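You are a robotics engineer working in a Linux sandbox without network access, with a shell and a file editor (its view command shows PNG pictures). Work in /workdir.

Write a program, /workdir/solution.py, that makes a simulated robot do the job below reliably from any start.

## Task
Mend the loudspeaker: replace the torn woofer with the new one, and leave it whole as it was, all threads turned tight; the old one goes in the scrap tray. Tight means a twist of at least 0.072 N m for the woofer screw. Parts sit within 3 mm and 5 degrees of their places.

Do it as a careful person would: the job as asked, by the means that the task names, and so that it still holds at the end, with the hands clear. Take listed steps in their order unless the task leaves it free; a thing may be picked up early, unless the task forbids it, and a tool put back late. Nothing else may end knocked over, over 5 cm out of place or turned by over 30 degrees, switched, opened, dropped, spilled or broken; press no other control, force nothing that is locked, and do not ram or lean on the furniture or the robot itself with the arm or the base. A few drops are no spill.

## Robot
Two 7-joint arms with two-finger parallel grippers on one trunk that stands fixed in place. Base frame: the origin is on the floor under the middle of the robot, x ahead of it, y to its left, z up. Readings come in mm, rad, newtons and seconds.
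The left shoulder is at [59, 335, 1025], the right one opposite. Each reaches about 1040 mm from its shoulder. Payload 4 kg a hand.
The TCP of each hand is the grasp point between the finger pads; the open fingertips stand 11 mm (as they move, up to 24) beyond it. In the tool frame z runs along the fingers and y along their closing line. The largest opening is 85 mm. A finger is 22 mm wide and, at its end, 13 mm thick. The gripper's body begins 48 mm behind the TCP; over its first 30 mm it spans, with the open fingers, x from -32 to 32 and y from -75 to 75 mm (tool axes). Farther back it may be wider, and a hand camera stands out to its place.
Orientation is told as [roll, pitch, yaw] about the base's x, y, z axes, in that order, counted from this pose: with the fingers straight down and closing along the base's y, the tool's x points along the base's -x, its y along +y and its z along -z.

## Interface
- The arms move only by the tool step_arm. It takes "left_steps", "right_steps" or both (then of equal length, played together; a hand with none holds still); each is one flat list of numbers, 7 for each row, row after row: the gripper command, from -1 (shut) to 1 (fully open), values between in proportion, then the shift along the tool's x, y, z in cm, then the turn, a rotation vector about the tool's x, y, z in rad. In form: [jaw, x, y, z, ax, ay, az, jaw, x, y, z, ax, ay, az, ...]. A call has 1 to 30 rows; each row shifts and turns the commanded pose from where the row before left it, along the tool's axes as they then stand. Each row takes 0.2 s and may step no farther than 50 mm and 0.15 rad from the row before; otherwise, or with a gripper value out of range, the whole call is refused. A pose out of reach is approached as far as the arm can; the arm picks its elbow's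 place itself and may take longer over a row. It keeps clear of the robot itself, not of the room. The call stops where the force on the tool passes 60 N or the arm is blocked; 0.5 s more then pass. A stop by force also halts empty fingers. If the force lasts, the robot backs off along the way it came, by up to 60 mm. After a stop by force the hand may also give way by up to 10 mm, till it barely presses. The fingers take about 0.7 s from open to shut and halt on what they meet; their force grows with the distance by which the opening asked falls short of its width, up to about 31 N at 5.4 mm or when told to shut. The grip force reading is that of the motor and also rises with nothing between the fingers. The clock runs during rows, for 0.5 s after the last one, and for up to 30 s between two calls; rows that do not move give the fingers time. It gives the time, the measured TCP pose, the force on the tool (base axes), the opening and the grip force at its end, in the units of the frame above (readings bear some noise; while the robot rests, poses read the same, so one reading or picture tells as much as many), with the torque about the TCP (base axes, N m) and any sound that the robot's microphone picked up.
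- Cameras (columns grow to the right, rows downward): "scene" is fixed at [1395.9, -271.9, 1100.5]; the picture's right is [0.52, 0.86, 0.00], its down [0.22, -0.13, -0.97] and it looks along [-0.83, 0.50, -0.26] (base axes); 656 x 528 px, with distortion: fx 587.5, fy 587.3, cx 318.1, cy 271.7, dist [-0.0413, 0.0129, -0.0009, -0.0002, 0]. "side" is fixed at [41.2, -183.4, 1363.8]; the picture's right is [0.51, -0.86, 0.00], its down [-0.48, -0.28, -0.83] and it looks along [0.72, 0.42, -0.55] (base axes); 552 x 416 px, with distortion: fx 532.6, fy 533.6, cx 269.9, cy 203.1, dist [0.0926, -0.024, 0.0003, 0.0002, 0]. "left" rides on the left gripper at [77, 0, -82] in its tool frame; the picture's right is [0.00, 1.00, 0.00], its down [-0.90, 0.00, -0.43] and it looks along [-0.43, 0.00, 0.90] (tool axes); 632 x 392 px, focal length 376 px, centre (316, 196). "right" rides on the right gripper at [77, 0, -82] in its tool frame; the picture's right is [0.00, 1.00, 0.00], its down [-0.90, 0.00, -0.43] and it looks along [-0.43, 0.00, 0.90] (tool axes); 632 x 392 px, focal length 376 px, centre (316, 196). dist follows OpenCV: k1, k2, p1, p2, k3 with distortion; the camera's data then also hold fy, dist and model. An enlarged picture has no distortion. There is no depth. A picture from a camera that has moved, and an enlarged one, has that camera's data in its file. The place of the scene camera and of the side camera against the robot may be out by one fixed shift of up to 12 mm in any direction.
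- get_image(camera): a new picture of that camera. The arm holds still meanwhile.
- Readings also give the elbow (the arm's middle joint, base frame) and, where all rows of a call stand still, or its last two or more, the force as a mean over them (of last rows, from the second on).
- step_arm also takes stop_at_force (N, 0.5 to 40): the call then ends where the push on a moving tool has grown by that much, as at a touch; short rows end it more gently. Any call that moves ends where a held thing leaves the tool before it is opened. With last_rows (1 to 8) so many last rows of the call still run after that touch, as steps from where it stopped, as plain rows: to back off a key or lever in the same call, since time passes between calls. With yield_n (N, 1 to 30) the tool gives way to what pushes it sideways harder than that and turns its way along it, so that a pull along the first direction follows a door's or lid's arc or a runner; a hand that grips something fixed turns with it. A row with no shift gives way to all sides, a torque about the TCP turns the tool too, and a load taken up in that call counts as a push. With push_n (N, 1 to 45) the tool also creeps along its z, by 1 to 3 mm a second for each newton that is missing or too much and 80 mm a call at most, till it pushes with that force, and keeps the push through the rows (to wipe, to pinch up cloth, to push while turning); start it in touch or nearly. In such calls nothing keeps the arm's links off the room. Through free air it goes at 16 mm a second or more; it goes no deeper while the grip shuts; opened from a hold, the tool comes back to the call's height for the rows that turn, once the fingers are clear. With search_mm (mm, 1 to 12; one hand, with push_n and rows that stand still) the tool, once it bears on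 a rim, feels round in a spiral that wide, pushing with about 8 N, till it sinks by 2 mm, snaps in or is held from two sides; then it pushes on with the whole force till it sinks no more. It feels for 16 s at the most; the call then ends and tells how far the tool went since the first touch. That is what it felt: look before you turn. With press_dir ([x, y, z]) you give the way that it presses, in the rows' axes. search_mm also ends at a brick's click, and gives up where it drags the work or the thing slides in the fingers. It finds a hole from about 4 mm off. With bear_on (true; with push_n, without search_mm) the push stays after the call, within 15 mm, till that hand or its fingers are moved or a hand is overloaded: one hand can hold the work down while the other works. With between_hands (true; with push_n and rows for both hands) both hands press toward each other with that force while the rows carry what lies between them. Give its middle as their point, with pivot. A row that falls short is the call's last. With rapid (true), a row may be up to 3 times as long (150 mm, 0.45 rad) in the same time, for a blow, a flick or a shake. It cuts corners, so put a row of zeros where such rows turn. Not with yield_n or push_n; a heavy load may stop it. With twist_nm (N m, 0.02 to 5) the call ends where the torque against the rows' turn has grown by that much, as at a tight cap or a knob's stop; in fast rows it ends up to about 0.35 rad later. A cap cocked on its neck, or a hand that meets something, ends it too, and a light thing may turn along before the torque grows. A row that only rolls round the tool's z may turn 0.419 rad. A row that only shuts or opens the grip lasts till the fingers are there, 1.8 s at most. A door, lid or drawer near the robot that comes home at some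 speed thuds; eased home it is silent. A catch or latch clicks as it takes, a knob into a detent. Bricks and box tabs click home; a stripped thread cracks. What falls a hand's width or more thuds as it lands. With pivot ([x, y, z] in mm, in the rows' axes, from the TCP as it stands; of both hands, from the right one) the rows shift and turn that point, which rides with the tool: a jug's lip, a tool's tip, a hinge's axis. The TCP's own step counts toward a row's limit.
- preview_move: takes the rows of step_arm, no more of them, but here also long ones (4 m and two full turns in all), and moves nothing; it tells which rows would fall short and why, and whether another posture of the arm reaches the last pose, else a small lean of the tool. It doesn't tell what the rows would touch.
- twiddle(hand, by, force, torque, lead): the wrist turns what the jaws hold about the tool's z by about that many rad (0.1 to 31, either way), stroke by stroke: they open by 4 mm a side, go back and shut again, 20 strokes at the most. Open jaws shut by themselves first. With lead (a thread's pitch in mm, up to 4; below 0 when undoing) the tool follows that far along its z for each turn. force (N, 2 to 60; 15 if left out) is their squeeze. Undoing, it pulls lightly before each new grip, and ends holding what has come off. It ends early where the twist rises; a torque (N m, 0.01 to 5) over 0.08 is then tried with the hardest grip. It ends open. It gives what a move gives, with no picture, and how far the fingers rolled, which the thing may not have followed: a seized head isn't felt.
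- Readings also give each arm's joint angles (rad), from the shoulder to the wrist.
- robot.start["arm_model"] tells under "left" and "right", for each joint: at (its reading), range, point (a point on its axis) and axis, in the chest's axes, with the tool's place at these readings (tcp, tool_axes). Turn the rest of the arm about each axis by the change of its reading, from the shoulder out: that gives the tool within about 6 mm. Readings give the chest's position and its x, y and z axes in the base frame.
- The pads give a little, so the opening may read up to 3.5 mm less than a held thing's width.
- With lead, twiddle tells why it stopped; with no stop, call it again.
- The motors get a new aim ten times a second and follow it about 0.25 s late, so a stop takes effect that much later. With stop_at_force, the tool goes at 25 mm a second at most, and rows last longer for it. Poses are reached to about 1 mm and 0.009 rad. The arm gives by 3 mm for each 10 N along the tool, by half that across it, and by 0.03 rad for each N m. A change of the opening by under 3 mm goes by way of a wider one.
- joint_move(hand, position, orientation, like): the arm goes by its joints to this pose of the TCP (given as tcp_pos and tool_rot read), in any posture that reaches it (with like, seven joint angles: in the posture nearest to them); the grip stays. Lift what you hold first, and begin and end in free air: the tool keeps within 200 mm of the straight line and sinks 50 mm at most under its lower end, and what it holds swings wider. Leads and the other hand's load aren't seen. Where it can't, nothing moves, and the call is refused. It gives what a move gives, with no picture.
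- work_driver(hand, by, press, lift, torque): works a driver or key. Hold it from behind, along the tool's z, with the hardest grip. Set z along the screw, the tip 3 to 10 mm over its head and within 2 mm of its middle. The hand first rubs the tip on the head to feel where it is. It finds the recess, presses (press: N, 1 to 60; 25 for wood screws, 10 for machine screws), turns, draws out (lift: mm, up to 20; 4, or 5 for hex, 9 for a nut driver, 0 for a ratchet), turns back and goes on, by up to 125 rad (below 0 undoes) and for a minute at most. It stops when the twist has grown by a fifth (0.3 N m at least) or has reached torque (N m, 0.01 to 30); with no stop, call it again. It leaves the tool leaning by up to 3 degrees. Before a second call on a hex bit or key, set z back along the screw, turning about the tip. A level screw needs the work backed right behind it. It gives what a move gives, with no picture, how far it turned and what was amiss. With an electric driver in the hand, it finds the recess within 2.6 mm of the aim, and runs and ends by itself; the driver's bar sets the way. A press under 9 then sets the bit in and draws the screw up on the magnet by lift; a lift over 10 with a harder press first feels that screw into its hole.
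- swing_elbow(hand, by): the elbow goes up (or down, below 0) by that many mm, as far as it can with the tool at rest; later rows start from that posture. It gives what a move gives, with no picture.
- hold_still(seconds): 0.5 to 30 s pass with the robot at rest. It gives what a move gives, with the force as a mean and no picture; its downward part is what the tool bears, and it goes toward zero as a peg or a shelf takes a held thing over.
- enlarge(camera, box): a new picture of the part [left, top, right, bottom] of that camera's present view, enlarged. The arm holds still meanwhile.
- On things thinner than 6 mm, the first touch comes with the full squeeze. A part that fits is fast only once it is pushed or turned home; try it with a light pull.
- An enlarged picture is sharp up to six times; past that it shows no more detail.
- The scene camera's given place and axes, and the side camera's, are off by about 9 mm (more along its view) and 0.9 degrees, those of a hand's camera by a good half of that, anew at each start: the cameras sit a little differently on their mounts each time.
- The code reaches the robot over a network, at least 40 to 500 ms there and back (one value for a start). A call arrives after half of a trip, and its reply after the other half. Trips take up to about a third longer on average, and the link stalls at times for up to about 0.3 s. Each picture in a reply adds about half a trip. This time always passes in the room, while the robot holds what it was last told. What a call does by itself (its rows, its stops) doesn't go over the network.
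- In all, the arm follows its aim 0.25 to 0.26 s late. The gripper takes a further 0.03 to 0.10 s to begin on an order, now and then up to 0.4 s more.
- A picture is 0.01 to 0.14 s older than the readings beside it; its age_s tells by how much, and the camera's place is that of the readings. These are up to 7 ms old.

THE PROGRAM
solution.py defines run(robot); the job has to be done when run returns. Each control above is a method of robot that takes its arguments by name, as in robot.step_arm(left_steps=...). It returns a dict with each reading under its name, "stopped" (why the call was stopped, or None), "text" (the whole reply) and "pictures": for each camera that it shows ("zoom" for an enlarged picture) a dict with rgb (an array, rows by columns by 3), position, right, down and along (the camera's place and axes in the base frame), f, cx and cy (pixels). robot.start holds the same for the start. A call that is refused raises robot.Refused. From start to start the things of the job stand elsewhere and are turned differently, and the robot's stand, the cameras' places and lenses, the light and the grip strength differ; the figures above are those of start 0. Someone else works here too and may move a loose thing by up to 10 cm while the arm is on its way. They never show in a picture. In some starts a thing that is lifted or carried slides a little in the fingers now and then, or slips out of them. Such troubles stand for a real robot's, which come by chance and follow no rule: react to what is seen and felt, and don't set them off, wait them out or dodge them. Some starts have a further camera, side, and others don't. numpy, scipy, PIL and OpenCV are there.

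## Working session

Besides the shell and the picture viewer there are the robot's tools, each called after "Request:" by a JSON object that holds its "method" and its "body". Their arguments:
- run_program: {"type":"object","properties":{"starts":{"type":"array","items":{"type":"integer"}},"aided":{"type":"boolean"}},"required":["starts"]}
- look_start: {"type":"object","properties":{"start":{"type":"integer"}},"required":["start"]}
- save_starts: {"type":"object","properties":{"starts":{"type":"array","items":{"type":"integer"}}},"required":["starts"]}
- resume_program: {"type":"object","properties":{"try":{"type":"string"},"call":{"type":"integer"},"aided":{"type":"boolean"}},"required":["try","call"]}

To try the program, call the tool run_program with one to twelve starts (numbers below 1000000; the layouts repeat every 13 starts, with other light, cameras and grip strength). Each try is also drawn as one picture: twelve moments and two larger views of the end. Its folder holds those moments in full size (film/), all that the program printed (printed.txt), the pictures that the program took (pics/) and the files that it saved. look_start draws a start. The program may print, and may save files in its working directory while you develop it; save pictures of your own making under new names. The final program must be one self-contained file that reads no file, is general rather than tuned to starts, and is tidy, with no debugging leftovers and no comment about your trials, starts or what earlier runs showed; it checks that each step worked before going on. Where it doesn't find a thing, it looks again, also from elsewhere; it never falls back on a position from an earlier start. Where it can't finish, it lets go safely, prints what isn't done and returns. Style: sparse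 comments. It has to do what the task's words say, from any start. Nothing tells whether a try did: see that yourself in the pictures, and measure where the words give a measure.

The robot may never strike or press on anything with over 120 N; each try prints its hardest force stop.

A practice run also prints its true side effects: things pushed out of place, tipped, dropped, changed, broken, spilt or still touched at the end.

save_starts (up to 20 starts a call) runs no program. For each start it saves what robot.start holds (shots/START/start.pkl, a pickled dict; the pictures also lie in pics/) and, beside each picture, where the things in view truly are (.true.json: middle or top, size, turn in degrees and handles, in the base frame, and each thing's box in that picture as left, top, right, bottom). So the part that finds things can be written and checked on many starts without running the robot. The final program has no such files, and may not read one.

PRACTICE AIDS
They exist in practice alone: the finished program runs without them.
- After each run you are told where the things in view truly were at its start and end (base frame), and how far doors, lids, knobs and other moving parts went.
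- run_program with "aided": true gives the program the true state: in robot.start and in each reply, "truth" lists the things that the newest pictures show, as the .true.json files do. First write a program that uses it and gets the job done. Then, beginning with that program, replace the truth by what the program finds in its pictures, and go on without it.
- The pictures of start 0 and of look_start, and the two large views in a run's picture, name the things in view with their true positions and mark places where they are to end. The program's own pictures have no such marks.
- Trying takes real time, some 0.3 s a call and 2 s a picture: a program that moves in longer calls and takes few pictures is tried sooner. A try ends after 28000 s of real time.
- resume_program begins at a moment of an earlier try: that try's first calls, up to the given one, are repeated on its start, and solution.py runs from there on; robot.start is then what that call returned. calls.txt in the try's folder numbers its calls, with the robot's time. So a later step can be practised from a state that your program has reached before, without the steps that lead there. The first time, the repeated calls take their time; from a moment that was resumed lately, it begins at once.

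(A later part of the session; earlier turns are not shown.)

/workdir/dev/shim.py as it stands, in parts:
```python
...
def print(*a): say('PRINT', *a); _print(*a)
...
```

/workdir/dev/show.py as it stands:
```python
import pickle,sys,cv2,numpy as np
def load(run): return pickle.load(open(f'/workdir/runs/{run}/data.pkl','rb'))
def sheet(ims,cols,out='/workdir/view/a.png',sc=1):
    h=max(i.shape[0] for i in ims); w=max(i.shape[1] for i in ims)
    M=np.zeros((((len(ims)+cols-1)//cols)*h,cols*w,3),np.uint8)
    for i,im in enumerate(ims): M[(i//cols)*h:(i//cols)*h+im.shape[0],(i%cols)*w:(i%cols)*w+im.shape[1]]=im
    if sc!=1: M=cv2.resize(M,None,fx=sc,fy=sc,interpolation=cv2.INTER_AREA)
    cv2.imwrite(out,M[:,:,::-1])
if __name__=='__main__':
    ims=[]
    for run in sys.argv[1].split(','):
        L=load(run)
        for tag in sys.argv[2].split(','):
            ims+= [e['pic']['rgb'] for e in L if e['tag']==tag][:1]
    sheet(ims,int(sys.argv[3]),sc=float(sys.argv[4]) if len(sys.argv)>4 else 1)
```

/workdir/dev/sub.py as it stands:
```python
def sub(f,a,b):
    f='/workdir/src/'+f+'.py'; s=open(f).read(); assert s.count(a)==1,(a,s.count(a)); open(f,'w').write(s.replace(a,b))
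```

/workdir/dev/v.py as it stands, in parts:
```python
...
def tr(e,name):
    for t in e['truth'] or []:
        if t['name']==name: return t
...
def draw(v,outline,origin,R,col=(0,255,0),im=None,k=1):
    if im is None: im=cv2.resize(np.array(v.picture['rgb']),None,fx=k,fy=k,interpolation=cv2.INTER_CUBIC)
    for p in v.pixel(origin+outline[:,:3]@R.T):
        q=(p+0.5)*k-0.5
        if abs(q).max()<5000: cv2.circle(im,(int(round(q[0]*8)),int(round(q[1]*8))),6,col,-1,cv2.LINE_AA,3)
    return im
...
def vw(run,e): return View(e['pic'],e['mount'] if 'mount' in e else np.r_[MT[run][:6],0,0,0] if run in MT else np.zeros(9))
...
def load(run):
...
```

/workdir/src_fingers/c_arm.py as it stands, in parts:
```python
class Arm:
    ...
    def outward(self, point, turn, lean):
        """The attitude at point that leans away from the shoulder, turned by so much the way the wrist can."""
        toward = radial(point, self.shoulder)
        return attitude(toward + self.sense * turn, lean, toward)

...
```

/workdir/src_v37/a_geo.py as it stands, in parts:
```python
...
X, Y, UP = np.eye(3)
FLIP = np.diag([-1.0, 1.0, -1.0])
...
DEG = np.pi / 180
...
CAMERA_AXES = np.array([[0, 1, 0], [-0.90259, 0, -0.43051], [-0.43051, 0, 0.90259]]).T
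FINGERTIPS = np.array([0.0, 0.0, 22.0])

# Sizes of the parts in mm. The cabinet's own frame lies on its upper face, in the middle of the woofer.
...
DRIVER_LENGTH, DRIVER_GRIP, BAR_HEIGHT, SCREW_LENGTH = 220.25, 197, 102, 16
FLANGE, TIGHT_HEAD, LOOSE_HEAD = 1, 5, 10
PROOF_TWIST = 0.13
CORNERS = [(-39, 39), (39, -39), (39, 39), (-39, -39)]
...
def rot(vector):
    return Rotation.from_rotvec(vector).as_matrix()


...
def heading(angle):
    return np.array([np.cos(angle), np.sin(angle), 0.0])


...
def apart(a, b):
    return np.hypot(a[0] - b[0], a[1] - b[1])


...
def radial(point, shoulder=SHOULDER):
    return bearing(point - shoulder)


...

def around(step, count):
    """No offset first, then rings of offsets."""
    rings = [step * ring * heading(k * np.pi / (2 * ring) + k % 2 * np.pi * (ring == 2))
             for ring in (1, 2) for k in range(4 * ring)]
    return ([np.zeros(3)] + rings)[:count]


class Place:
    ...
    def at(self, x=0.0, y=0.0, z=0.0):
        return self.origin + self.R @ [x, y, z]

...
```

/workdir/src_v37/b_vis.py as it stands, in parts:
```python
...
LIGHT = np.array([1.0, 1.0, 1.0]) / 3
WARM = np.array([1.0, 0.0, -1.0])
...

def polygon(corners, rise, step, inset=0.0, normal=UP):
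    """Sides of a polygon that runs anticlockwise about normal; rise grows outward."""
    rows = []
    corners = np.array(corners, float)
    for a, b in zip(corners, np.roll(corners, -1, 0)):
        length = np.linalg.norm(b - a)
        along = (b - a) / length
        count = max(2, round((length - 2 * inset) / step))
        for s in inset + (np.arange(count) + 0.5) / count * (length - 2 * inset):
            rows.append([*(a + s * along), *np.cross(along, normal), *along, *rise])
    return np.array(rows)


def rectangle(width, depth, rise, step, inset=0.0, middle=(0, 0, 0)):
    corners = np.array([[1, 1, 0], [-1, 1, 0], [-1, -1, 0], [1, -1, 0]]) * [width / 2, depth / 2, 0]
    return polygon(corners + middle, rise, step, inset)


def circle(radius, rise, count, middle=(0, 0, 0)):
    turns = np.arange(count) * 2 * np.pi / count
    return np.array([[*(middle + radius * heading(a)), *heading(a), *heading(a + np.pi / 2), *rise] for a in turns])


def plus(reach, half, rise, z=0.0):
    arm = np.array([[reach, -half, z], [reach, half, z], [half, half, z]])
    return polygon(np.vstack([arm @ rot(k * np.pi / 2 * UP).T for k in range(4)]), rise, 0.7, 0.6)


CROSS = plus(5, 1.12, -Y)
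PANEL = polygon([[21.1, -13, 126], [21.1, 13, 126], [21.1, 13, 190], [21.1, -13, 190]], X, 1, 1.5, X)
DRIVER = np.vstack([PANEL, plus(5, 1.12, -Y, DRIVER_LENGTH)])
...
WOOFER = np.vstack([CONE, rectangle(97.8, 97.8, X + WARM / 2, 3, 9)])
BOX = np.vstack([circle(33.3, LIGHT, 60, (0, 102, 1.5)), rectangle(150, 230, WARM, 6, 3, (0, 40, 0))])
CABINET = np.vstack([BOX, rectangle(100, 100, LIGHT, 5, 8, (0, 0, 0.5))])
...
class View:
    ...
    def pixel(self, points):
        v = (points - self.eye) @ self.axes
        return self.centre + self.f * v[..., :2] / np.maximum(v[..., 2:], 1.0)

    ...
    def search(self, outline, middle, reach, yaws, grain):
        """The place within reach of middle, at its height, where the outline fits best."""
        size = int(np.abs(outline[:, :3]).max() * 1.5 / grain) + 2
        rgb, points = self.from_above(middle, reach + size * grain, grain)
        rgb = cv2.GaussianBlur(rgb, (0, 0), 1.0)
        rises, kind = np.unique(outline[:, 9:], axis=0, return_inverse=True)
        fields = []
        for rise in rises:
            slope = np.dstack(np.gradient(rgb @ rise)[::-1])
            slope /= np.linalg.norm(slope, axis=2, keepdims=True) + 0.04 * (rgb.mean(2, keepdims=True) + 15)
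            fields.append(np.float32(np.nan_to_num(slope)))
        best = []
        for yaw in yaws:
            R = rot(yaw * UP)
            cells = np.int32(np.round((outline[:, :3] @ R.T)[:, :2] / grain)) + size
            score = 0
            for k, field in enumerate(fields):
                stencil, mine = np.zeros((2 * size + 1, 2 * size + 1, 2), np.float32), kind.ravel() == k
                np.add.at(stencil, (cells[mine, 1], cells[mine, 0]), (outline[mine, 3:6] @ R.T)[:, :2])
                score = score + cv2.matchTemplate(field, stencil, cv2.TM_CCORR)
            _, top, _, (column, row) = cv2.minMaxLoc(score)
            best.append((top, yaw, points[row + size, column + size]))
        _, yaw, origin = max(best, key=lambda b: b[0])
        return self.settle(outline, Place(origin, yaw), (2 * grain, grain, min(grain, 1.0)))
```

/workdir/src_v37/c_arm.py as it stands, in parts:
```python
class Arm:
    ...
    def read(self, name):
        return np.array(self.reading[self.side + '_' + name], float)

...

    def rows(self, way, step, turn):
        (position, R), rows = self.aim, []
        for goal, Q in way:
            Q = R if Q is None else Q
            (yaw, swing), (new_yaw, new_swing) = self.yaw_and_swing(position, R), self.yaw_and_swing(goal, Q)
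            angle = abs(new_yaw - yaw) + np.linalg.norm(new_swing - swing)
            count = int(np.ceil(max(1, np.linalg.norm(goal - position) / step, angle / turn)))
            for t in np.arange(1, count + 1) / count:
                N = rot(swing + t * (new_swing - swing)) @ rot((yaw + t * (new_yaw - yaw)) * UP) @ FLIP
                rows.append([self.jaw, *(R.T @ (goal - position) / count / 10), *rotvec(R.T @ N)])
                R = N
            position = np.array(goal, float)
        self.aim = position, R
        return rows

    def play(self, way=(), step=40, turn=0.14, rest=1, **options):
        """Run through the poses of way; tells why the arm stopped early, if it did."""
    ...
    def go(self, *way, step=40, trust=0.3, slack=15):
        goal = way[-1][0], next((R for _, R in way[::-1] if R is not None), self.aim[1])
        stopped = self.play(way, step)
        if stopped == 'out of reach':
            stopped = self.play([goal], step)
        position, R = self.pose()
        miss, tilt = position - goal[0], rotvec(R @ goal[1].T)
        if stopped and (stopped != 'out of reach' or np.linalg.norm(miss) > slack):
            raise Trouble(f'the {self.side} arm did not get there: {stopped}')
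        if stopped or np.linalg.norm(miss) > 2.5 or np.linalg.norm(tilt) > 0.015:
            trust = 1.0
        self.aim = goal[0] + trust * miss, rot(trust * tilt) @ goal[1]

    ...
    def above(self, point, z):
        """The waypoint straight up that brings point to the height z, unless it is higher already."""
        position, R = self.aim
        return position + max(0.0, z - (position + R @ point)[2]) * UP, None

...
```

View /workdir/view/a.png

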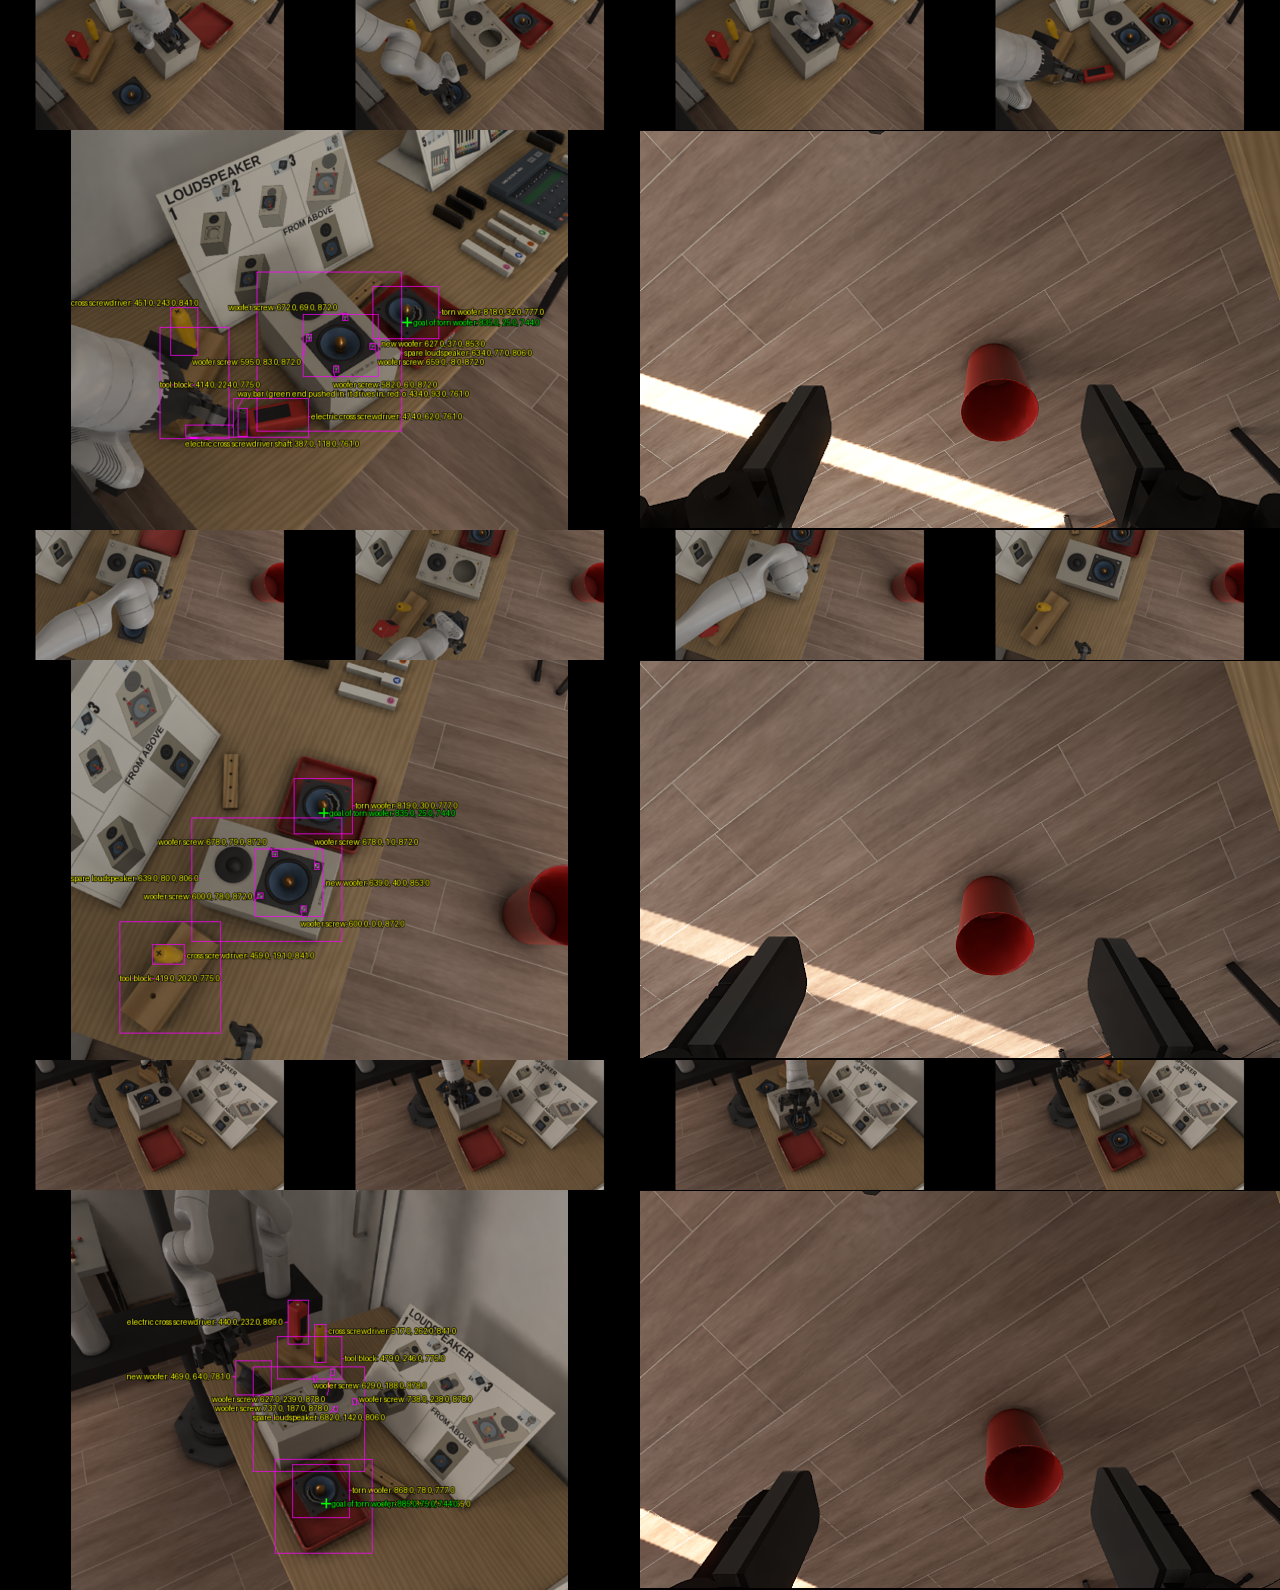

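```bash
cd /workdir && python - <<'E'
exec(open('/workdir/dev/v.py').read())
ims=[]
for s,k in ((0,3),(1,3),(2,0),(6,3)):
    L=[e for e in load('038_start%d'%s) if e['tag']=='']
    ims+= [e['pic']['rgb'] for e in L[k:k+3]]
sheet(ims,3,sc=0.85)
E
```

```text
(no output)
```

View /workdir/view/a.png

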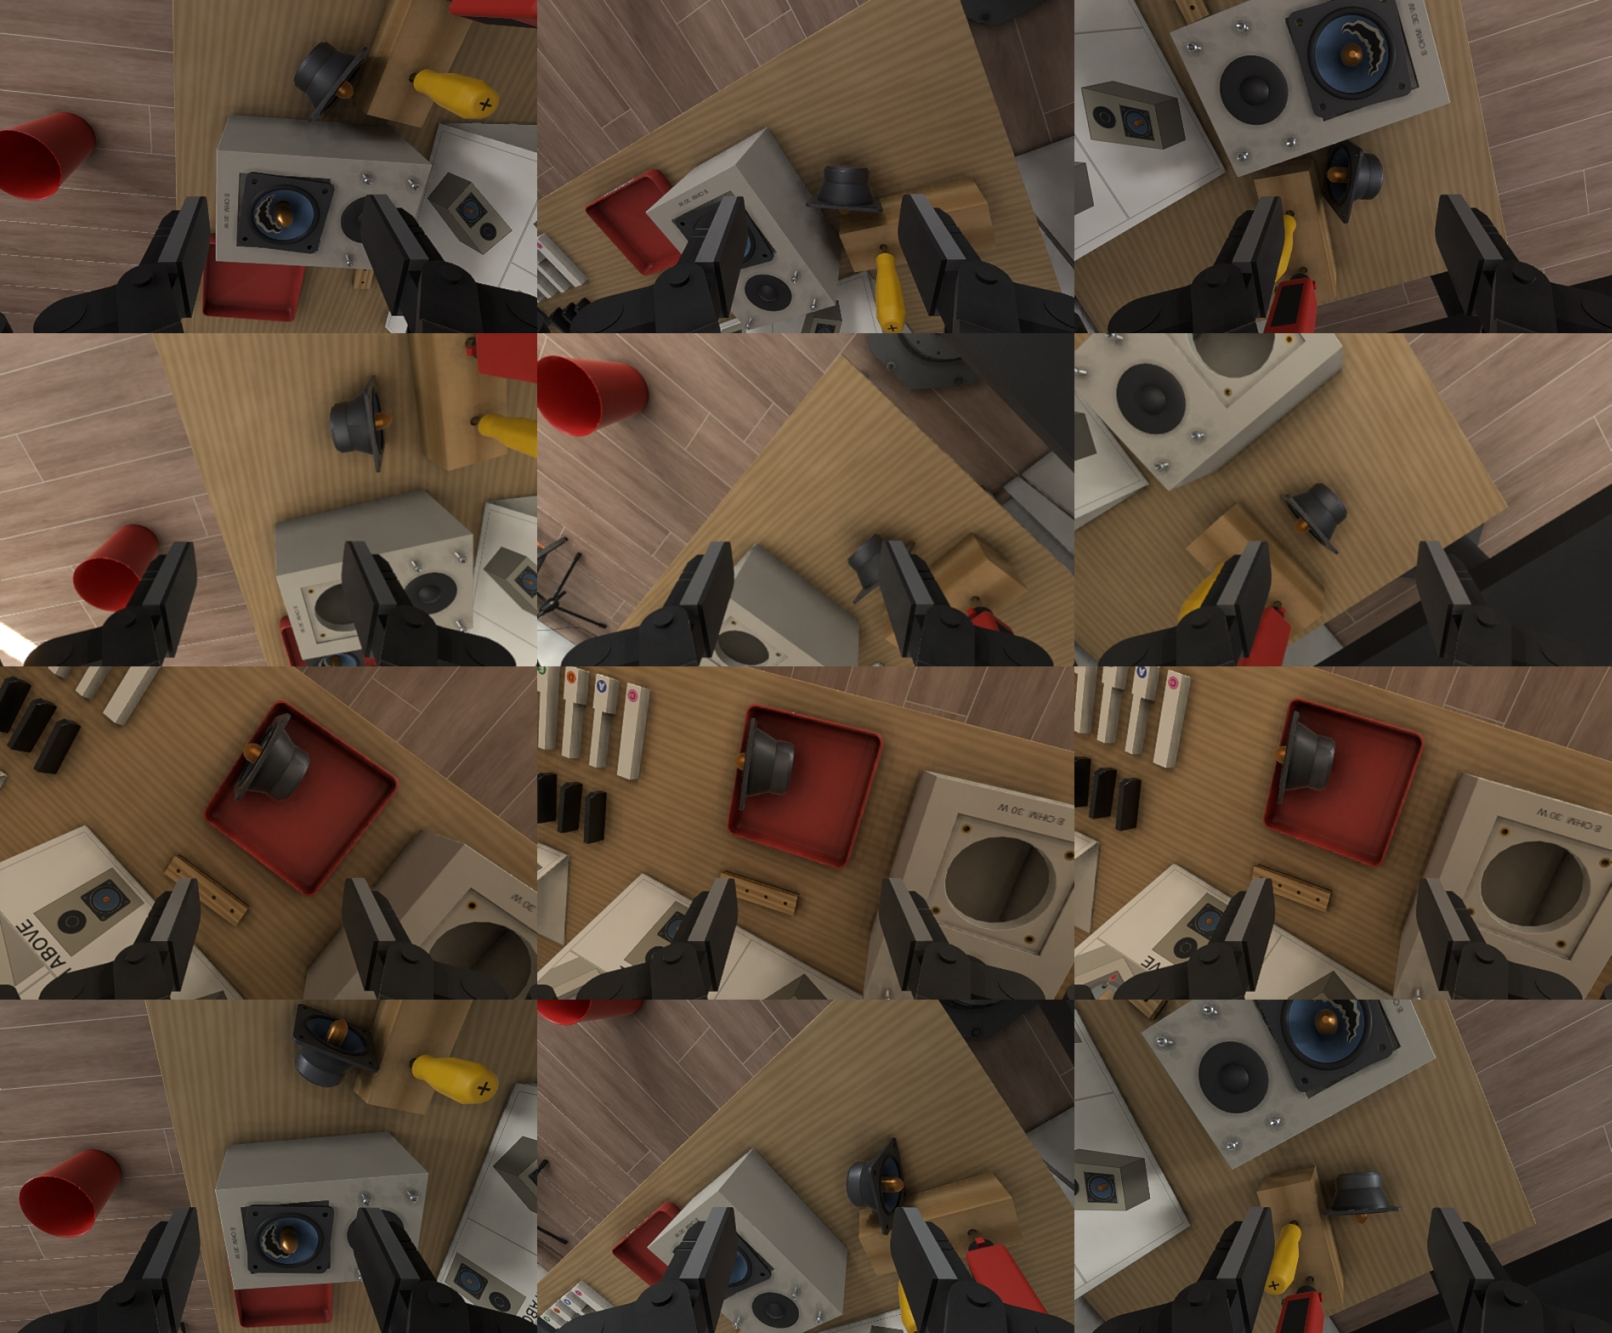

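```bash
cd /workdir && python - <<'E'
import pickle,glob,numpy as np
np.set_printoptions(suppress=True,precision=2,linewidth=200)
f=sorted(glob.glob('shots/*/start.pkl'))[0]; s=pickle.load(open(f,'rb'))
m=s['arm_model']['left']
print(m.keys() if isinstance(m,dict) else type(m))
for k,v in m.items():
    if isinstance(v,list) and isinstance(v[0],dict):
        for j in v: print(j)
    else: print(k,v)
E
for d in runs/037*; do awk -v d=$d '/^  [0-9]+ [0-9]+ .* l /{for(i=1;i<=NF;i++) if($i=="j"){v=$(i+2); if(m==""||v>m){m=v;t=$3}; if(n==""||v<n){n=v;u=$3}}} END{print d,m,t,n,u}' $d/log.txt; done; grep -h "tighten.*twist_nm" runs/037_start11[45]/log.txt | sed -E 's/  +/ /g' | cut -c1-170 | head -24
```

```text
dict_keys(['at', 'range', 'point', 'axis', 'slides', 'tcp', 'tool_axes'])
at [-0.17837, 0.18797, -0.28065, 1.47637, 0.05271, 1.48423, 3.03984]
range [[-3.05433, 3.05433], [-2.19911, 2.19911], [-3.05433, 3.05433], [0.03491, 2.53073], [-3.05433, 3.05433], [-2.04204, 2.04204], [-3.05433, 3.05433]]
point [[60.0, 330.0, -128.4], [59.0, 335.3, 0.0], [96.6, 348.5, 206.7], [134.7, 349.2, 413.7], [340.6, 321.7, 396.1], [445.6, 310.8, 386.9], [445.6, 310.7, 219.5]]
axis [[0.0, 0.0, -1.0], [-0.1775, 0.9841, 0.0], [0.1839, 0.0332, 0.9824], [0.0973, 0.9939, -0.0518], [0.9911, -0.1015, -0.0861], [0.102, 0.9948, 0.0008], [0.0004, 0.0007, -1.0]]
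slides [False, False, False, False, False, False, False]
tcp [445.7, 310.8, 77.4]
tool_axes [[-1.0, 0.0004, -0.0004], [0.0004, 1.0, 0.0007], [0.0004, 0.0007, -1.0]]
runs/037_start113 2.71 calibrate/find_driver/scan -2.68 get_ready
runs/037_start114 2.69 calibrate/find_driver/scan -1.06 calibrate
runs/037_start115 2.88 get_ready -1.29 fit_new_woofer/lift_woofer
runs/037_start116 2.71 calibrate/find_driver/scan -2.62 get_ready
runs/037_start117 2.70 calibrate/find_driver/scan -1.04 calibrate
runs/037_start118 2.70 calibrate/find_driver/scan -1.04 calibrate
runs/037_start119 2.70 calibrate/find_driver/scan -1.04 calibrate
runs/037_start120 2.70 calibrate/find_driver/scan -1.03 fit_new_woofer/lift_woofer
runs/037_start121 2.70 calibrate/find_driver/scan -1.04 calibrate
runs/037_start122 2.70 calibrate/find_driver/scan -1.41 fit_new_woofer/lift_woofer
runs/037_start123 2.70 calibrate/find_driver/scan -1.04 calibrate
runs/037_start124 2.87 get_ready -1.05 calibrate
 339 517 tighten l 30 {'push_n': 10, 'twist_nm': 0.13} [ 595.9 17.4 1067.6] F [ 0.9 -0.7 -1.2] Tz 0.05 w 41.9 j 1.16 2.24 !! ['TWIST stopped in row 22 ']
 340 519 tighten l 10 {'push_n': 4, 'twist_nm': 0.13} [ 595.7 17.7 1067.6] F [ 0.6 0.7 -1.4] Tz 0.18 w 41.9 j 1.19 2.33 !! ['TWIST stopped in row 5 (']
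 349 536 tighten l 30 {'push_n': 10, 'twist_nm': 0.13} [ 686.1 -45.3 1067.6] F [ 0.6 0.3 -0.5] Tz 0.02 w 41.9 j 0.54 2.44 !! ['TWIST stopped in row 25 ']
 350 538 tighten l 10 {'push_n': 4, 'twist_nm': 0.13} [ 685.9 -45.1 1067.6] F [ 0.6 -0.4 -1.3] Tz 0.17 w 41.9 j 0.59 2.51 !! ['TWIST stopped in row 4 (']
 357 554 tighten l 30 {'push_n': 10, 'twist_nm': 0.13} [ 672.3 30. 1067.6] F [ 0.5 0.1 -1.6] Tz -0.01 w 41.9 j 0.88 2.36 !! ['TWIST stopped in row 29 ']
 358 555 tighten l 10 {'push_n': 4, 'twist_nm': 0.13} [ 671.9 30.3 1067.6] F [ 0.4 0. -2.1] Tz 0.17 w 41.9 j 0.91 2.44 !! ['TWIST stopped in row 4 (']
 365 571 tighten l 30 {'push_n': 10, 'twist_nm': 0.13} [ 608.6 -59.9 1069.7] F [0.6 0. 0.8] Tz 0.06 w 41.9 j 0.90 2.35 !! ['TWIST stopped in row 28 ']
 366 572 tighten l 10 {'push_n': 4, 'twist_nm': 0.13} [ 608.5 -59.5 1069.7] F [-0.3 -0.1 -2.3] Tz 0.18 w 41.9 j 0.93 2.44 !! ['TWIST stopped in row 5 (']
 323 547 tighten l 30 {'push_n': 10, 'twist_nm': 0.13} [ 606.6 40.4 1068.9] F [ 0.6 0.4 -0.9] Tz 0.04 w 42.0 j 1.23 2.21 !! ['TWIST stopped in row 26 ']
 324 549 tighten l 10 {'push_n': 4, 'twist_nm': 0.13} [ 606.5 40.5 1068.8] F [ 1.3 0.5 -1.8] Tz 0.2 w 42.0 j 1.25 2.30 !! ['TWIST stopped in row 4 (']
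 332 566 tighten l 30 {'push_n': 10, 'twist_nm': 0.13} [ 691.9 -28. 1068.7] F [ 0.2 -0.3 -1.3] Tz 0.05 w 42.0 j 0.68 2.37 !! ['TWIST stopped in row 26 ']
 333 568 tighten l 10 {'push_n': 4, 'twist_nm': 0.13} [ 691.9 -27.9 1068.6] F [ 0.2 -0.4 -1. ] Tz 0.16 w 42.0 j 0.72 2.45 !! ['TWIST stopped in row 4 (']
 340 584 tighten l 30 {'push_n': 10, 'twist_nm': 0.13} [ 683.5 49.5 1068.8] F [ 0.5 -0.5 -1.1] Tz 0.09 w 42.0 j 0.94 2.27 !! ['TWIST stopped in row 23 ']
 341 585 tighten l 10 {'push_n': 4, 'twist_nm': 0.13} [ 683.6 50. 1068.7] F [ 0.8 -0.4 -2.1] Tz 0.15 w 42.0 j 0.97 2.36 !! ['TWIST stopped in row 5 (']
 360 616 tighten l 30 {'push_n': 10, 'twist_nm': 0.13} [ 614.2 -36.4 1068.6] F [ 0.3 -0.2 -0.2] Tz 0.06 w 42.0 j 1.04 2.23 !! ['TWIST stopped in row 22 ']
 361 617 tighten l 10 {'push_n': 4, 'twist_nm': 0.13} [ 614.4 -35.5 1068.7] F [ 0.5 0.1 -1.5] Tz 0.2 w 42.0 j 1.07 2.32 !! ['TWIST stopped in row 4 (']
```

```bash
cd /workdir && cat > dev/w1.py <<'E'
exec(open('/workdir/dev/v.py').read())
ims=[]
for s,k,name,hd in ((1,3,'new woofer',92),(2,1,'torn woofer',5),(1,5,'new woofer',92)):
    L=[e for e in load('038_start%d'%s) if e['tag']=='']
    e=L[k]; v=vw('',e); t=tr(e,name); print(t)
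    R=rot(hd*DEG*UP)@rot(68*DEG*Y); o=np.array(t['centre'])+18*R[:,2]
    ol=np.vstack([rectangle(98,98,LIGHT,3),circle(30,LIGHT,60,(0,0,-51)),circle(30,LIGHT,60,(0,0,-33)),circle(44,LIGHT,60,(0,0,-5)),circle(1,LIGHT,6,(0,0,16))])
    im=draw(v,ol,o,R,k=5); im0=draw(v,ol[:0],o,R,k=5); c=np.int32(v.pixel(np.array(t['centre']))*5)
    ims+=[im0[max(0,c[1]-300):c[1]+300,c[0]-260:c[0]+260],im[max(0,c[1]-300):c[1]+300,c[0]-260:c[0]+260]]
sheet(ims[::2]+ims[1::2],3,sc=0.8)
E
python dev/w1.py
```

```text
{'name': 'new woofer', 'centre': [428.0, 120.0, 781.0], 'size': [98.0, 98.0, 67.0], 'yaw': 92.0, 'tilt': 68, 'foot_top_z': [723.0, 839.0]}
{'name': 'torn woofer', 'centre': [890.0, -3.0, 785.0], 'size': [98.0, 98.0, 67.0], 'yaw': 5.0, 'tilt': 68, 'foot_top_z': [727.0, 842.0]}
{'name': 'new woofer', 'centre': [428.0, 120.0, 781.0], 'size': [98.0, 98.0, 67.0], 'yaw': 92.0, 'tilt': 68, 'foot_top_z': [723.0, 839.0]}
```

View /workdir/view/a.png

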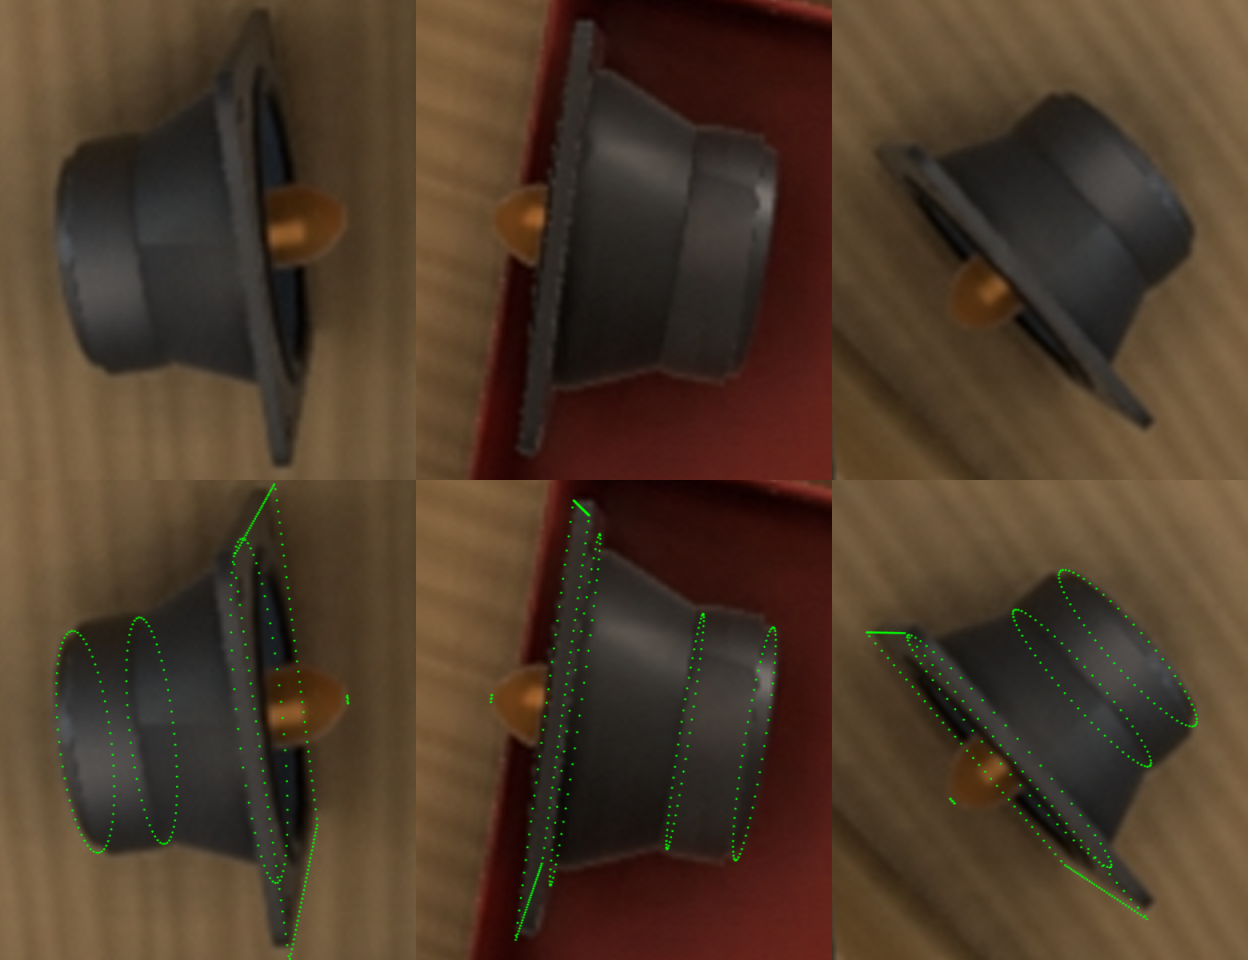

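```bash
cd /workdir && python - <<'E'
exec(open('/workdir/dev/sub.py').read())
sub('b_vis','''def polygon(corners, rise, step, inset=0.0, normal=UP):
    """Sides of a polygon that runs anticlockwise about normal; rise grows outward."""
    rows = []
    corners = np.array(corners, float)
    for a, b in zip(corners, np.roll(corners, -1, 0)):
        length = np.linalg.norm(b - a)
        along = (b - a) / length
        count = max(2, round((length - 2 * inset) / step))
        for s in inset + (np.arange(count) + 0.5) / count * (length - 2 * inset):
            rows.append([*(a + s * along), *np.cross(along, normal), *along, *rise])
    return np.array(rows)
''','''def line(a, b, across, rise, step, inset=0.0):
    length = np.linalg.norm(np.subtract(b, a))
    along, count = np.subtract(b, a) / length, max(2, round((length - 2 * inset) / step))
    spaced = inset + (np.arange(count) + 0.5) / count * (length - 2 * inset)
    return np.array([[*(a + s * along), *across / np.linalg.norm(across), *along, *rise] for s in spaced])


def polygon(corners, rise, step, inset=0.0, normal=UP):
    """Sides of a polygon that runs anticlockwise about normal; rise grows outward."""
    sides = zip(np.array(corners, float), np.roll(corners, -1, 0))
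    return np.vstack([line(a, b, np.cross(b - a, normal), rise, step, inset) for a, b in sides])
''')
sub('b_vis','''CROSS = plus(5, 1.12, -Y)
''','''def lying_woofer():
    """The woofer on its side, with its plug toward +x, as it shows from above."""
    edges = [circle(29, WARM, 48, (0, 0, -51))[15:34]]
    edges[0][:, 3:6] = -UP
    for side in (Y, -Y):
        edges += [line(30 * side - 48 * UP, 30 * side - 32 * UP, side, WARM, 2),
                  line(49 * side - 42 * X - 2 * UP, 49 * side + 42 * X - 2 * UP, side, WARM, 7),
                  line(34 * side - 49 * X - 4 * UP, 46 * side - 49 * X - 4 * UP, -UP, WARM, 2),
                  line(16 * side + 49 * X, 44 * side + 49 * X, UP, WARM, 4)]
    edges = np.vstack(edges)
    edges[:, :9] = (edges[:, :9].reshape(-1, 3) @ rot(68 * DEG * Y).T).reshape(-1, 9)
    return edges


CROSS = plus(5, 1.12, -Y)
''')
sub('b_vis','''BOX = np.vstack''','''LYING_WOOFER = lying_woofer()
BOX = np.vstack''')
sub('b_vis','''            cells = np.int32(np.round((outline[:, :3] @ R.T)[:, :2] / grain)) + size
''','''            rays = middle + outline[:, :3] @ R.T - self.eye
            flat = self.eye - middle + rays * (middle - self.eye)[2] / rays[:, 2:]
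            cells = np.clip(np.int32(np.round(flat[:, :2] / grain)) + size, 0, 2 * size)
''')
E
cat > dev/w2.py <<'E'
exec(open('/workdir/dev/v.py').read())
ims=[]
for s in (0,1,2,3,6,10,17,20,22):
  for e in [e for e in load('038_start%d'%s) if e['tag']=='']:
    v=vw('',e); ts=[t for t in e['truth'] if t['name'] in('new woofer','torn woofer') and 40<t['tilt']<90]
    mid=v.eye+(v.axes@[0,-56/376,1])*400; mid[2]=e['table']+47
    t0=time.time(); P=[v.search(LYING_WOOFER,mid+o,50,np.arange(0,360,10)*DEG,2.5) for o in around(85,13)]
    P.sort(key=lambda p:-p.support)
    def d(p): return min([apart(p.at(-16.7),t['centre']) for t in ts]+[999])
    print(s,e['n'],'true',[(round(apart(mid,t['centre'])),t['tilt']) for t in ts],[(round(p.support,2),round(d(p))) for p in P[:4]],'%.1fs'%(time.time()-t0))
E
python dev/w2.py 2>&1 | sed 's/np.float64//g'
```

```text
0 186 true [] [((0.22), 999), ((0.22), 999), ((0.21), 999), ((0.2), 999)] 2.0s
0 188 true [] [((0.31), 999), ((0.25), 999), ((0.24), 999), ((0.16), 999)] 2.2s
0 190 true [] [((0.28), 999), ((0.22), 999), ((0.21), 999), ((0.19), 999)] 2.1s
0 205 true [(89, 68)] [((0.59), 1), ((0.25), 196), ((0.2), 20), ((0.2), 283)] 2.1s
0 207 true [(118, 68)] [((0.45), 1), ((0.21), 121), ((0.19), 57), ((0.18), 24)] 2.2s
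0 209 true [(78, 68)] [((0.52), 1), ((0.24), 141), ((0.24), 244), ((0.22), 43)] 2.0s
1 194 true [] [((0.29), 999), ((0.27), 999), ((0.27), 999), ((0.25), 999)] 2.1s
1 197 true [] [((0.29), 999), ((0.22), 999), ((0.22), 999), ((0.21), 999)] 2.2s
1 200 true [] [((0.4), 999), ((0.25), 999), ((0.22), 999), ((0.18), 999)] 2.1s
1 217 true [(122, 68)] [((0.6), 2), ((0.47), 2), ((0.18), 148), ((0.18), 256)] 2.0s
1 219 true [(193, 68)] [((0.24), 21), ((0.12), 238), ((0.09), 188), ((0.07), 281)] 2.0s
1 221 true [(94, 68)] [((0.65), 1), ((0.25), 13), ((0.2), 243), ((0.19), 30)] 2.1s
1 238 true [(101, 68)] [((0.27), 275), ((0.26), 117), ((0.26), 117), ((0.25), 117)] 2.2s
1 240 true [(86, 68)] [((0.59), 1), ((0.36), 114), ((0.25), 15), ((0.21), 12)] 2.2s
1 242 true [(149, 68)] [((0.32), 283), ((0.27), 2), ((0.26), 109), ((0.24), 183)] 2.2s
2 186 true [(24, 68)] [((0.46), 2), ((0.38), 141), ((0.22), 10), ((0.22), 209)] 2.1s
2 189 true [(54, 68)] [((0.32), 137), ((0.2), 15), ((0.2), 251), ((0.16), 185)] 1.7s
2 192 true [(55, 68)] [((0.25), 183), ((0.24), 138), ((0.18), 7), ((0.16), 260)] 2.2s
2 207 true [(117, 68), (428, 68)] [((0.51), 1), ((0.51), 1), ((0.22), 232), ((0.21), 194)] 2.1s
2 209 true [(94, 68), (486, 68)] [((0.21), 224), ((0.16), 174), ((0.16), 4), ((0.14), 285)] 2.3s
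2 211 true [(171, 68), (381, 68)] [((0.65), 0), ((0.2), 256), ((0.13), 24), ((0.13), 252)] 2.3s
3 192 true [] [((0.34), 999), ((0.21), 999), ((0.16), 999), ((0.15), 999)] 2.2s
3 194 true [] [((0.38), 999), ((0.2), 999), ((0.18), 999), ((0.16), 999)] 2.3s
3 197 true [] [((0.27), 999), ((0.2), 999), ((0.19), 999), ((0.16), 999)] 2.2s
3 214 true [(84, 68)] [((0.64), 1), ((0.22), 225), ((0.19), 25), ((0.14), 287)] 2.2s
3 216 true [(50, 68)] [((0.6), 2), ((0.6), 2), ((0.2), 7), ((0.16), 51)] 2.2s
3 218 true [(140, 68)] [((0.64), 2), ((0.28), 14), ((0.18), 11), ((0.15), 254)] 1.8s
3 250 true [(68, 68)] [((0.67), 1), ((0.21), 265), ((0.16), 10), ((0.16), 200)] 2.0s
3 252 true [(70, 68)] [((0.61), 2), ((0.24), 7), ((0.24), 22), ((0.18), 50)] 2.0s
3 254 true [(101, 68)] [((0.56), 2), ((0.2), 19), ((0.19), 278), ((0.16), 224)] 2.2s
6 182 true [] [((0.25), 999), ((0.21), 999), ((0.19), 999), ((0.19), 999)] 2.2s
6 184 true [] [((0.26), 999), ((0.21), 999), ((0.2), 999), ((0.19), 999)] 2.0s
6 187 true [] [((0.2), 999), ((0.18), 999), ((0.16), 999), ((0.16), 999)] 2.2s
6 204 true [(108, 68)] [((0.6), 1), ((0.25), 183), ((0.24), 24), ((0.21), 273)] 2.2s
6 206 true [(132, 68)] [((0.52), 1), ((0.52), 1), ((0.19), 236), ((0.14), 165)] 2.0s
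6 208 true [(111, 68)] [((0.71), 1), ((0.29), 2), ((0.15), 224), ((0.14), 143)] 2.0s
6 222 true [(126, 68)] [((0.59), 1), ((0.22), 280), ((0.2), 8), ((0.19), 161)] 2.2s
6 224 true [(132, 68)] [((0.66), 1), ((0.26), 21), ((0.22), 5), ((0.18), 135)] 2.1s
6 226 true [(162, 68)] [((0.26), 225), ((0.21), 6), ((0.19), 9), ((0.15), 132)] 2.2s
10 176 true [(35, 52)] [((0.25), 11), ((0.22), 151), ((0.21), 10), ((0.2), 53)] 2.3s
10 179 true [(10, 52)] [((0.26), 26), ((0.25), 1), ((0.25), 21), ((0.21), 9)] 2.3s
10 182 true [(11, 52)] [((0.24), 20), ((0.22), 169), ((0.21), 25), ((0.19), 1)] 2.2s
10 198 true [(467, 52)] [((0.25), 539), ((0.2), 537), ((0.18), 281), ((0.18), 428)] 2.1s
10 200 true [(528, 52)] [((0.26), 552), ((0.21), 585), ((0.2), 555), ((0.19), 538)] 2.2s
10 202 true [(434, 52)] [((0.31), 556), ((0.22), 540), ((0.14), 331), ((0.13), 501)] 2.2s
10 217 true [(500, 52)] [((0.26), 553), ((0.25), 536), ((0.19), 541), ((0.18), 404)] 2.0s
10 219 true [(546, 52)] [((0.34), 560), ((0.2), 434), ((0.18), 434), ((0.16), 541)] 2.2s
10 221 true [(475, 52)] [((0.29), 539), ((0.26), 483), ((0.24), 483), ((0.22), 530)] 2.2s
17 175 true [(82, 68)] [((0.59), 1), ((0.22), 124), ((0.21), 165), ((0.18), 18)] 2.3s
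17 178 true [(78, 68)] [((0.6), 2), ((0.22), 195), ((0.21), 11), ((0.16), 129)] 2.0s
17 181 true [(77, 68)] [((0.54), 2), ((0.25), 12), ((0.21), 132), ((0.19), 194)] 2.0s
17 198 true [(256, 68)] [((0.33), 177), ((0.27), 28), ((0.22), 217), ((0.2), 249)] 2.0s
17 200 true [(331, 68)] [((0.25), 227), ((0.22), 208), ((0.2), 174), ((0.15), 287)] 2.2s
17 202 true [(216, 68)] [((0.21), 139), ((0.19), 391), ((0.16), 337), ((0.12), 348)] 2.1s
17 236 true [(325, 68)] [((0.22), 335), ((0.2), 181), ((0.16), 315), ((0.16), 308)] 2.2s
17 238 true [(408, 68)] [((0.27), 319), ((0.14), 181), ((0.11), 330), ((0.09), 433)] 2.2s
17 240 true [(283, 68)] [((0.21), 258), ((0.2), 258), ((0.19), 508), ((0.14), 246)] 2.2s
20 185 true [] [((0.26), 999), ((0.26), 999), ((0.21), 999), ((0.15), 999)] 1.9s
20 187 true [] [((0.28), 999), ((0.26), 999), ((0.22), 999), ((0.19), 999)] 1.9s
20 189 true [] [((0.29), 999), ((0.27), 999), ((0.21), 999), ((0.2), 999)] 1.6s
20 205 true [] [((0.28), 999), ((0.26), 999), ((0.2), 999), ((0.2), 999)] 1.9s
20 207 true [] [((0.28), 999), ((0.18), 999), ((0.18), 999), ((0.18), 999)] 1.7s
20 209 true [] [((0.34), 999), ((0.24), 999), ((0.18), 999), ((0.16), 999)] 2.0s
20 232 true [] [((0.24), 999), ((0.16), 999), ((0.15), 999), ((0.14), 999)] 1.8s
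20 234 true [] [((0.25), 999), ((0.24), 999), ((0.21), 999), ((0.2), 999)] 1.9s
20 236 true [] [((0.26), 999), ((0.18), 999), ((0.14), 999), ((0.13), 999)] 1.9s
22 177 true [] [((0.28), 999), ((0.21), 999), ((0.16), 999), ((0.14), 999)] 1.8s
22 179 true [] [((0.26), 999), ((0.22), 999), ((0.16), 999), ((0.16), 999)] 2.1s
22 182 true [] [((0.29), 999), ((0.26), 999), ((0.2), 999), ((0.19), 999)] 1.8s
22 199 true [] [((0.36), 999), ((0.29), 999), ((0.25), 999), ((0.2), 999)] 1.9s
22 201 true [] [((0.31), 999), ((0.19), 999), ((0.18), 999), ((0.18), 999)] 1.6s
22 203 true [] [((0.32), 999), ((0.32), 999), ((0.19), 999), ((0.16), 999)] 1.8s
22 219 true [] [((0.25), 999), ((0.24), 999), ((0.22), 999), ((0.21), 999)] 1.6s
22 221 true [] [((0.22), 999), ((0.19), 999), ((0.18), 999), ((0.18), 999)] 1.7s
22 223 true [] [((0.34), 999), ((0.19), 999), ((0.16), 999), ((0.16), 999)] 2.0s
```

```bash
cd /workdir && cat > dev/w3.py <<'E'
exec(open('/workdir/dev/v.py').read())
BALLS=np.array([[0,s*30,0,13] for s in(1,-1)]+[[0,s*45,-40,20] for s in (1,-1)]+[[0,0,-80,45],[0,0,-140,46],[0,0,-200,48],[0,0,-260,48]]+[[78,y,-100,22] for y in(-28,0,28)],float)
ims=[]
for f in sorted(glob.glob('shots/*/start.pkl'))[:13]:
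    s=pickle.load(open(f,'rb')); p=s['pictures']['scene']
    A=np.array([p[k] for k in('right','down','along')]).T
    for side in('left','right'):
        o=np.array(s[side+'_tcp_pos']); R=Rotation.from_euler('xyz',s[side+'_tool_rot']).as_matrix()@FLIP
        v=(o+BALLS[:,:3]@R.T-p['position'])@A; px=[p['cx'],p['cy']]+p['f']*v[:,:2]/v[:,2:]; r=p['f']*BALLS[:,3]/v[:,2]
        c=px[4]; h=r[4]*3.6
        if not(h<c[0]<p['rgb'].shape[1]-h and h<c[1]<p['rgb'].shape[0]-h): continue
        k=160/h; M=np.array([[k,0,160-k*c[0]],[0,k,160-k*c[1]]]); im=cv2.warpAffine(p['rgb'],M,(320,320),flags=cv2.INTER_CUBIC)
        im=np.uint8(255*(im/255)**0.7)
        for q,rr in zip(px,r): cv2.circle(im,tuple(np.int32(M@[*q,1])),int(rr*k),(0,255,0),1)
        ims.append(im)
print(len(ims)); sheet(ims[:8],4)
E
python dev/w3.py
```

```text
2
```

View /workdir/view/a.png

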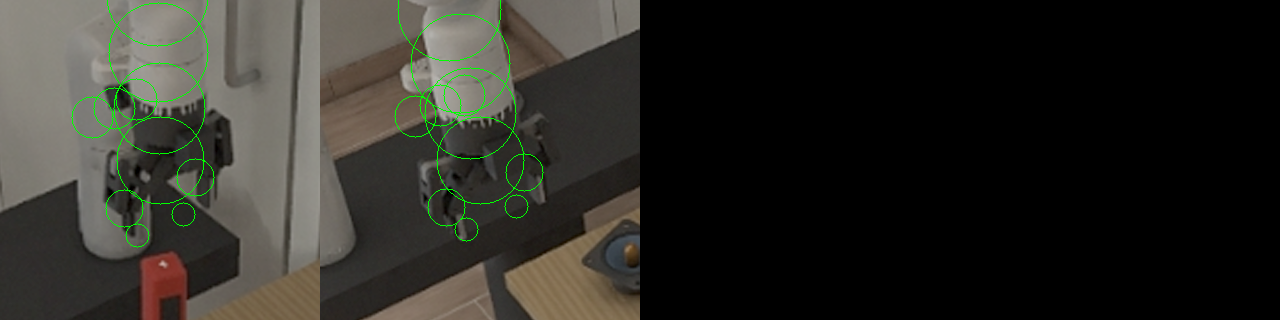

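```bash
cd /workdir && python - <<'E'
exec(open('/workdir/dev/sub.py').read())
sub('a_geo','''FINGERTIPS = np.array([0.0, 0.0, 22.0])
''','''FINGERTIPS, WRIST, REACH = np.array([0.0, 0.0, 22.0]), np.array([0.0, 0.0, -309.0]), 726
HAND_BALLS = np.array([[0, 42, -55, 20], [0, -42, -55, 20], [0, 0, -90, 45], [0, 0, -150, 46], [0, 0, -215, 48],
                       [70, 0, -95, 24], [50, 0, -150, 36]])
''')
sub('a_geo','''FLANGE, TIGHT_HEAD, LOOSE_HEAD = 1, 5, 10
''','''FLANGE, TIGHT_HEAD, LOOSE_HEAD, LYING_HEIGHT = 1, 5, 10, 47
''')
sub('a_geo','''def around(step, count):''','''def best_of(places, enough):
    return max((place for place in places if place and place.support >= enough), key=lambda p: p.support, default=None)


def around(step, count):''')
sub('c_arm','''    def rows(self, way''','''    def spare_reach(self, position, R):
        return REACH - np.linalg.norm(position + R @ WRIST - self.shoulder)

    def reachable(self, position, R, point):
        """That pose, leaned outward about point by a few degrees if the arm is too short for it."""
        swing, fixed = np.cross(heading(radial(position, self.shoulder)), UP), position + R @ point
        for lean in np.arange(0, 4.1, 0.5) * DEG:
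            Q = rot(lean * swing) @ R
            if self.spare_reach(fixed - Q @ point, Q) > 0:
                break
        return fixed - Q @ point, Q

    def rows(self, way''')
sub('c_arm','''        goal = way[-1][0], next((R for _, R in way[::-1] if R is not None), self.aim[1])
        stopped = self.play(way, step)
''','''        poses, R = [], self.aim[1]
        for position, Q in way:
            R = R if Q is None else Q
            poses.append((position, R) if self.tip is None else self.reachable(position, R, self.tip))
        goal = poses[-1]
        stopped = self.play(poses, step)
''')
E
grep -n "self.tip\b" src/d_job.py | wc -l; grep -n "holding" src/*.py
```

```text
26
src/c_arm.py:6:        self.reading, self.jaw, self.holding = robot.start, 1.0, None
src/c_arm.py:60:            if self.holding and (self.read('width') < 3 or 'left the tool' in (stopped or '')):
src/c_arm.py:61:                lost, self.holding, self.aim = self.holding, None, self.pose()
src/c_arm.py:120:        self.holding = None
src/d_job.py:82:            if self.cabinet is None or attempt > 1 and not self.hand.holding:
src/d_job.py:85:            if self.hand.holding == 'driver':
src/d_job.py:222:            hand.holding = 'driver'
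src/d_job.py:402:                hand.holding = 'screw'
src/d_job.py:479:            hand.holding = 'woofer'
src/d_job.py:599:            if hand.holding == 'driver':
src/d_job.py:603:            if hand.holding:
```

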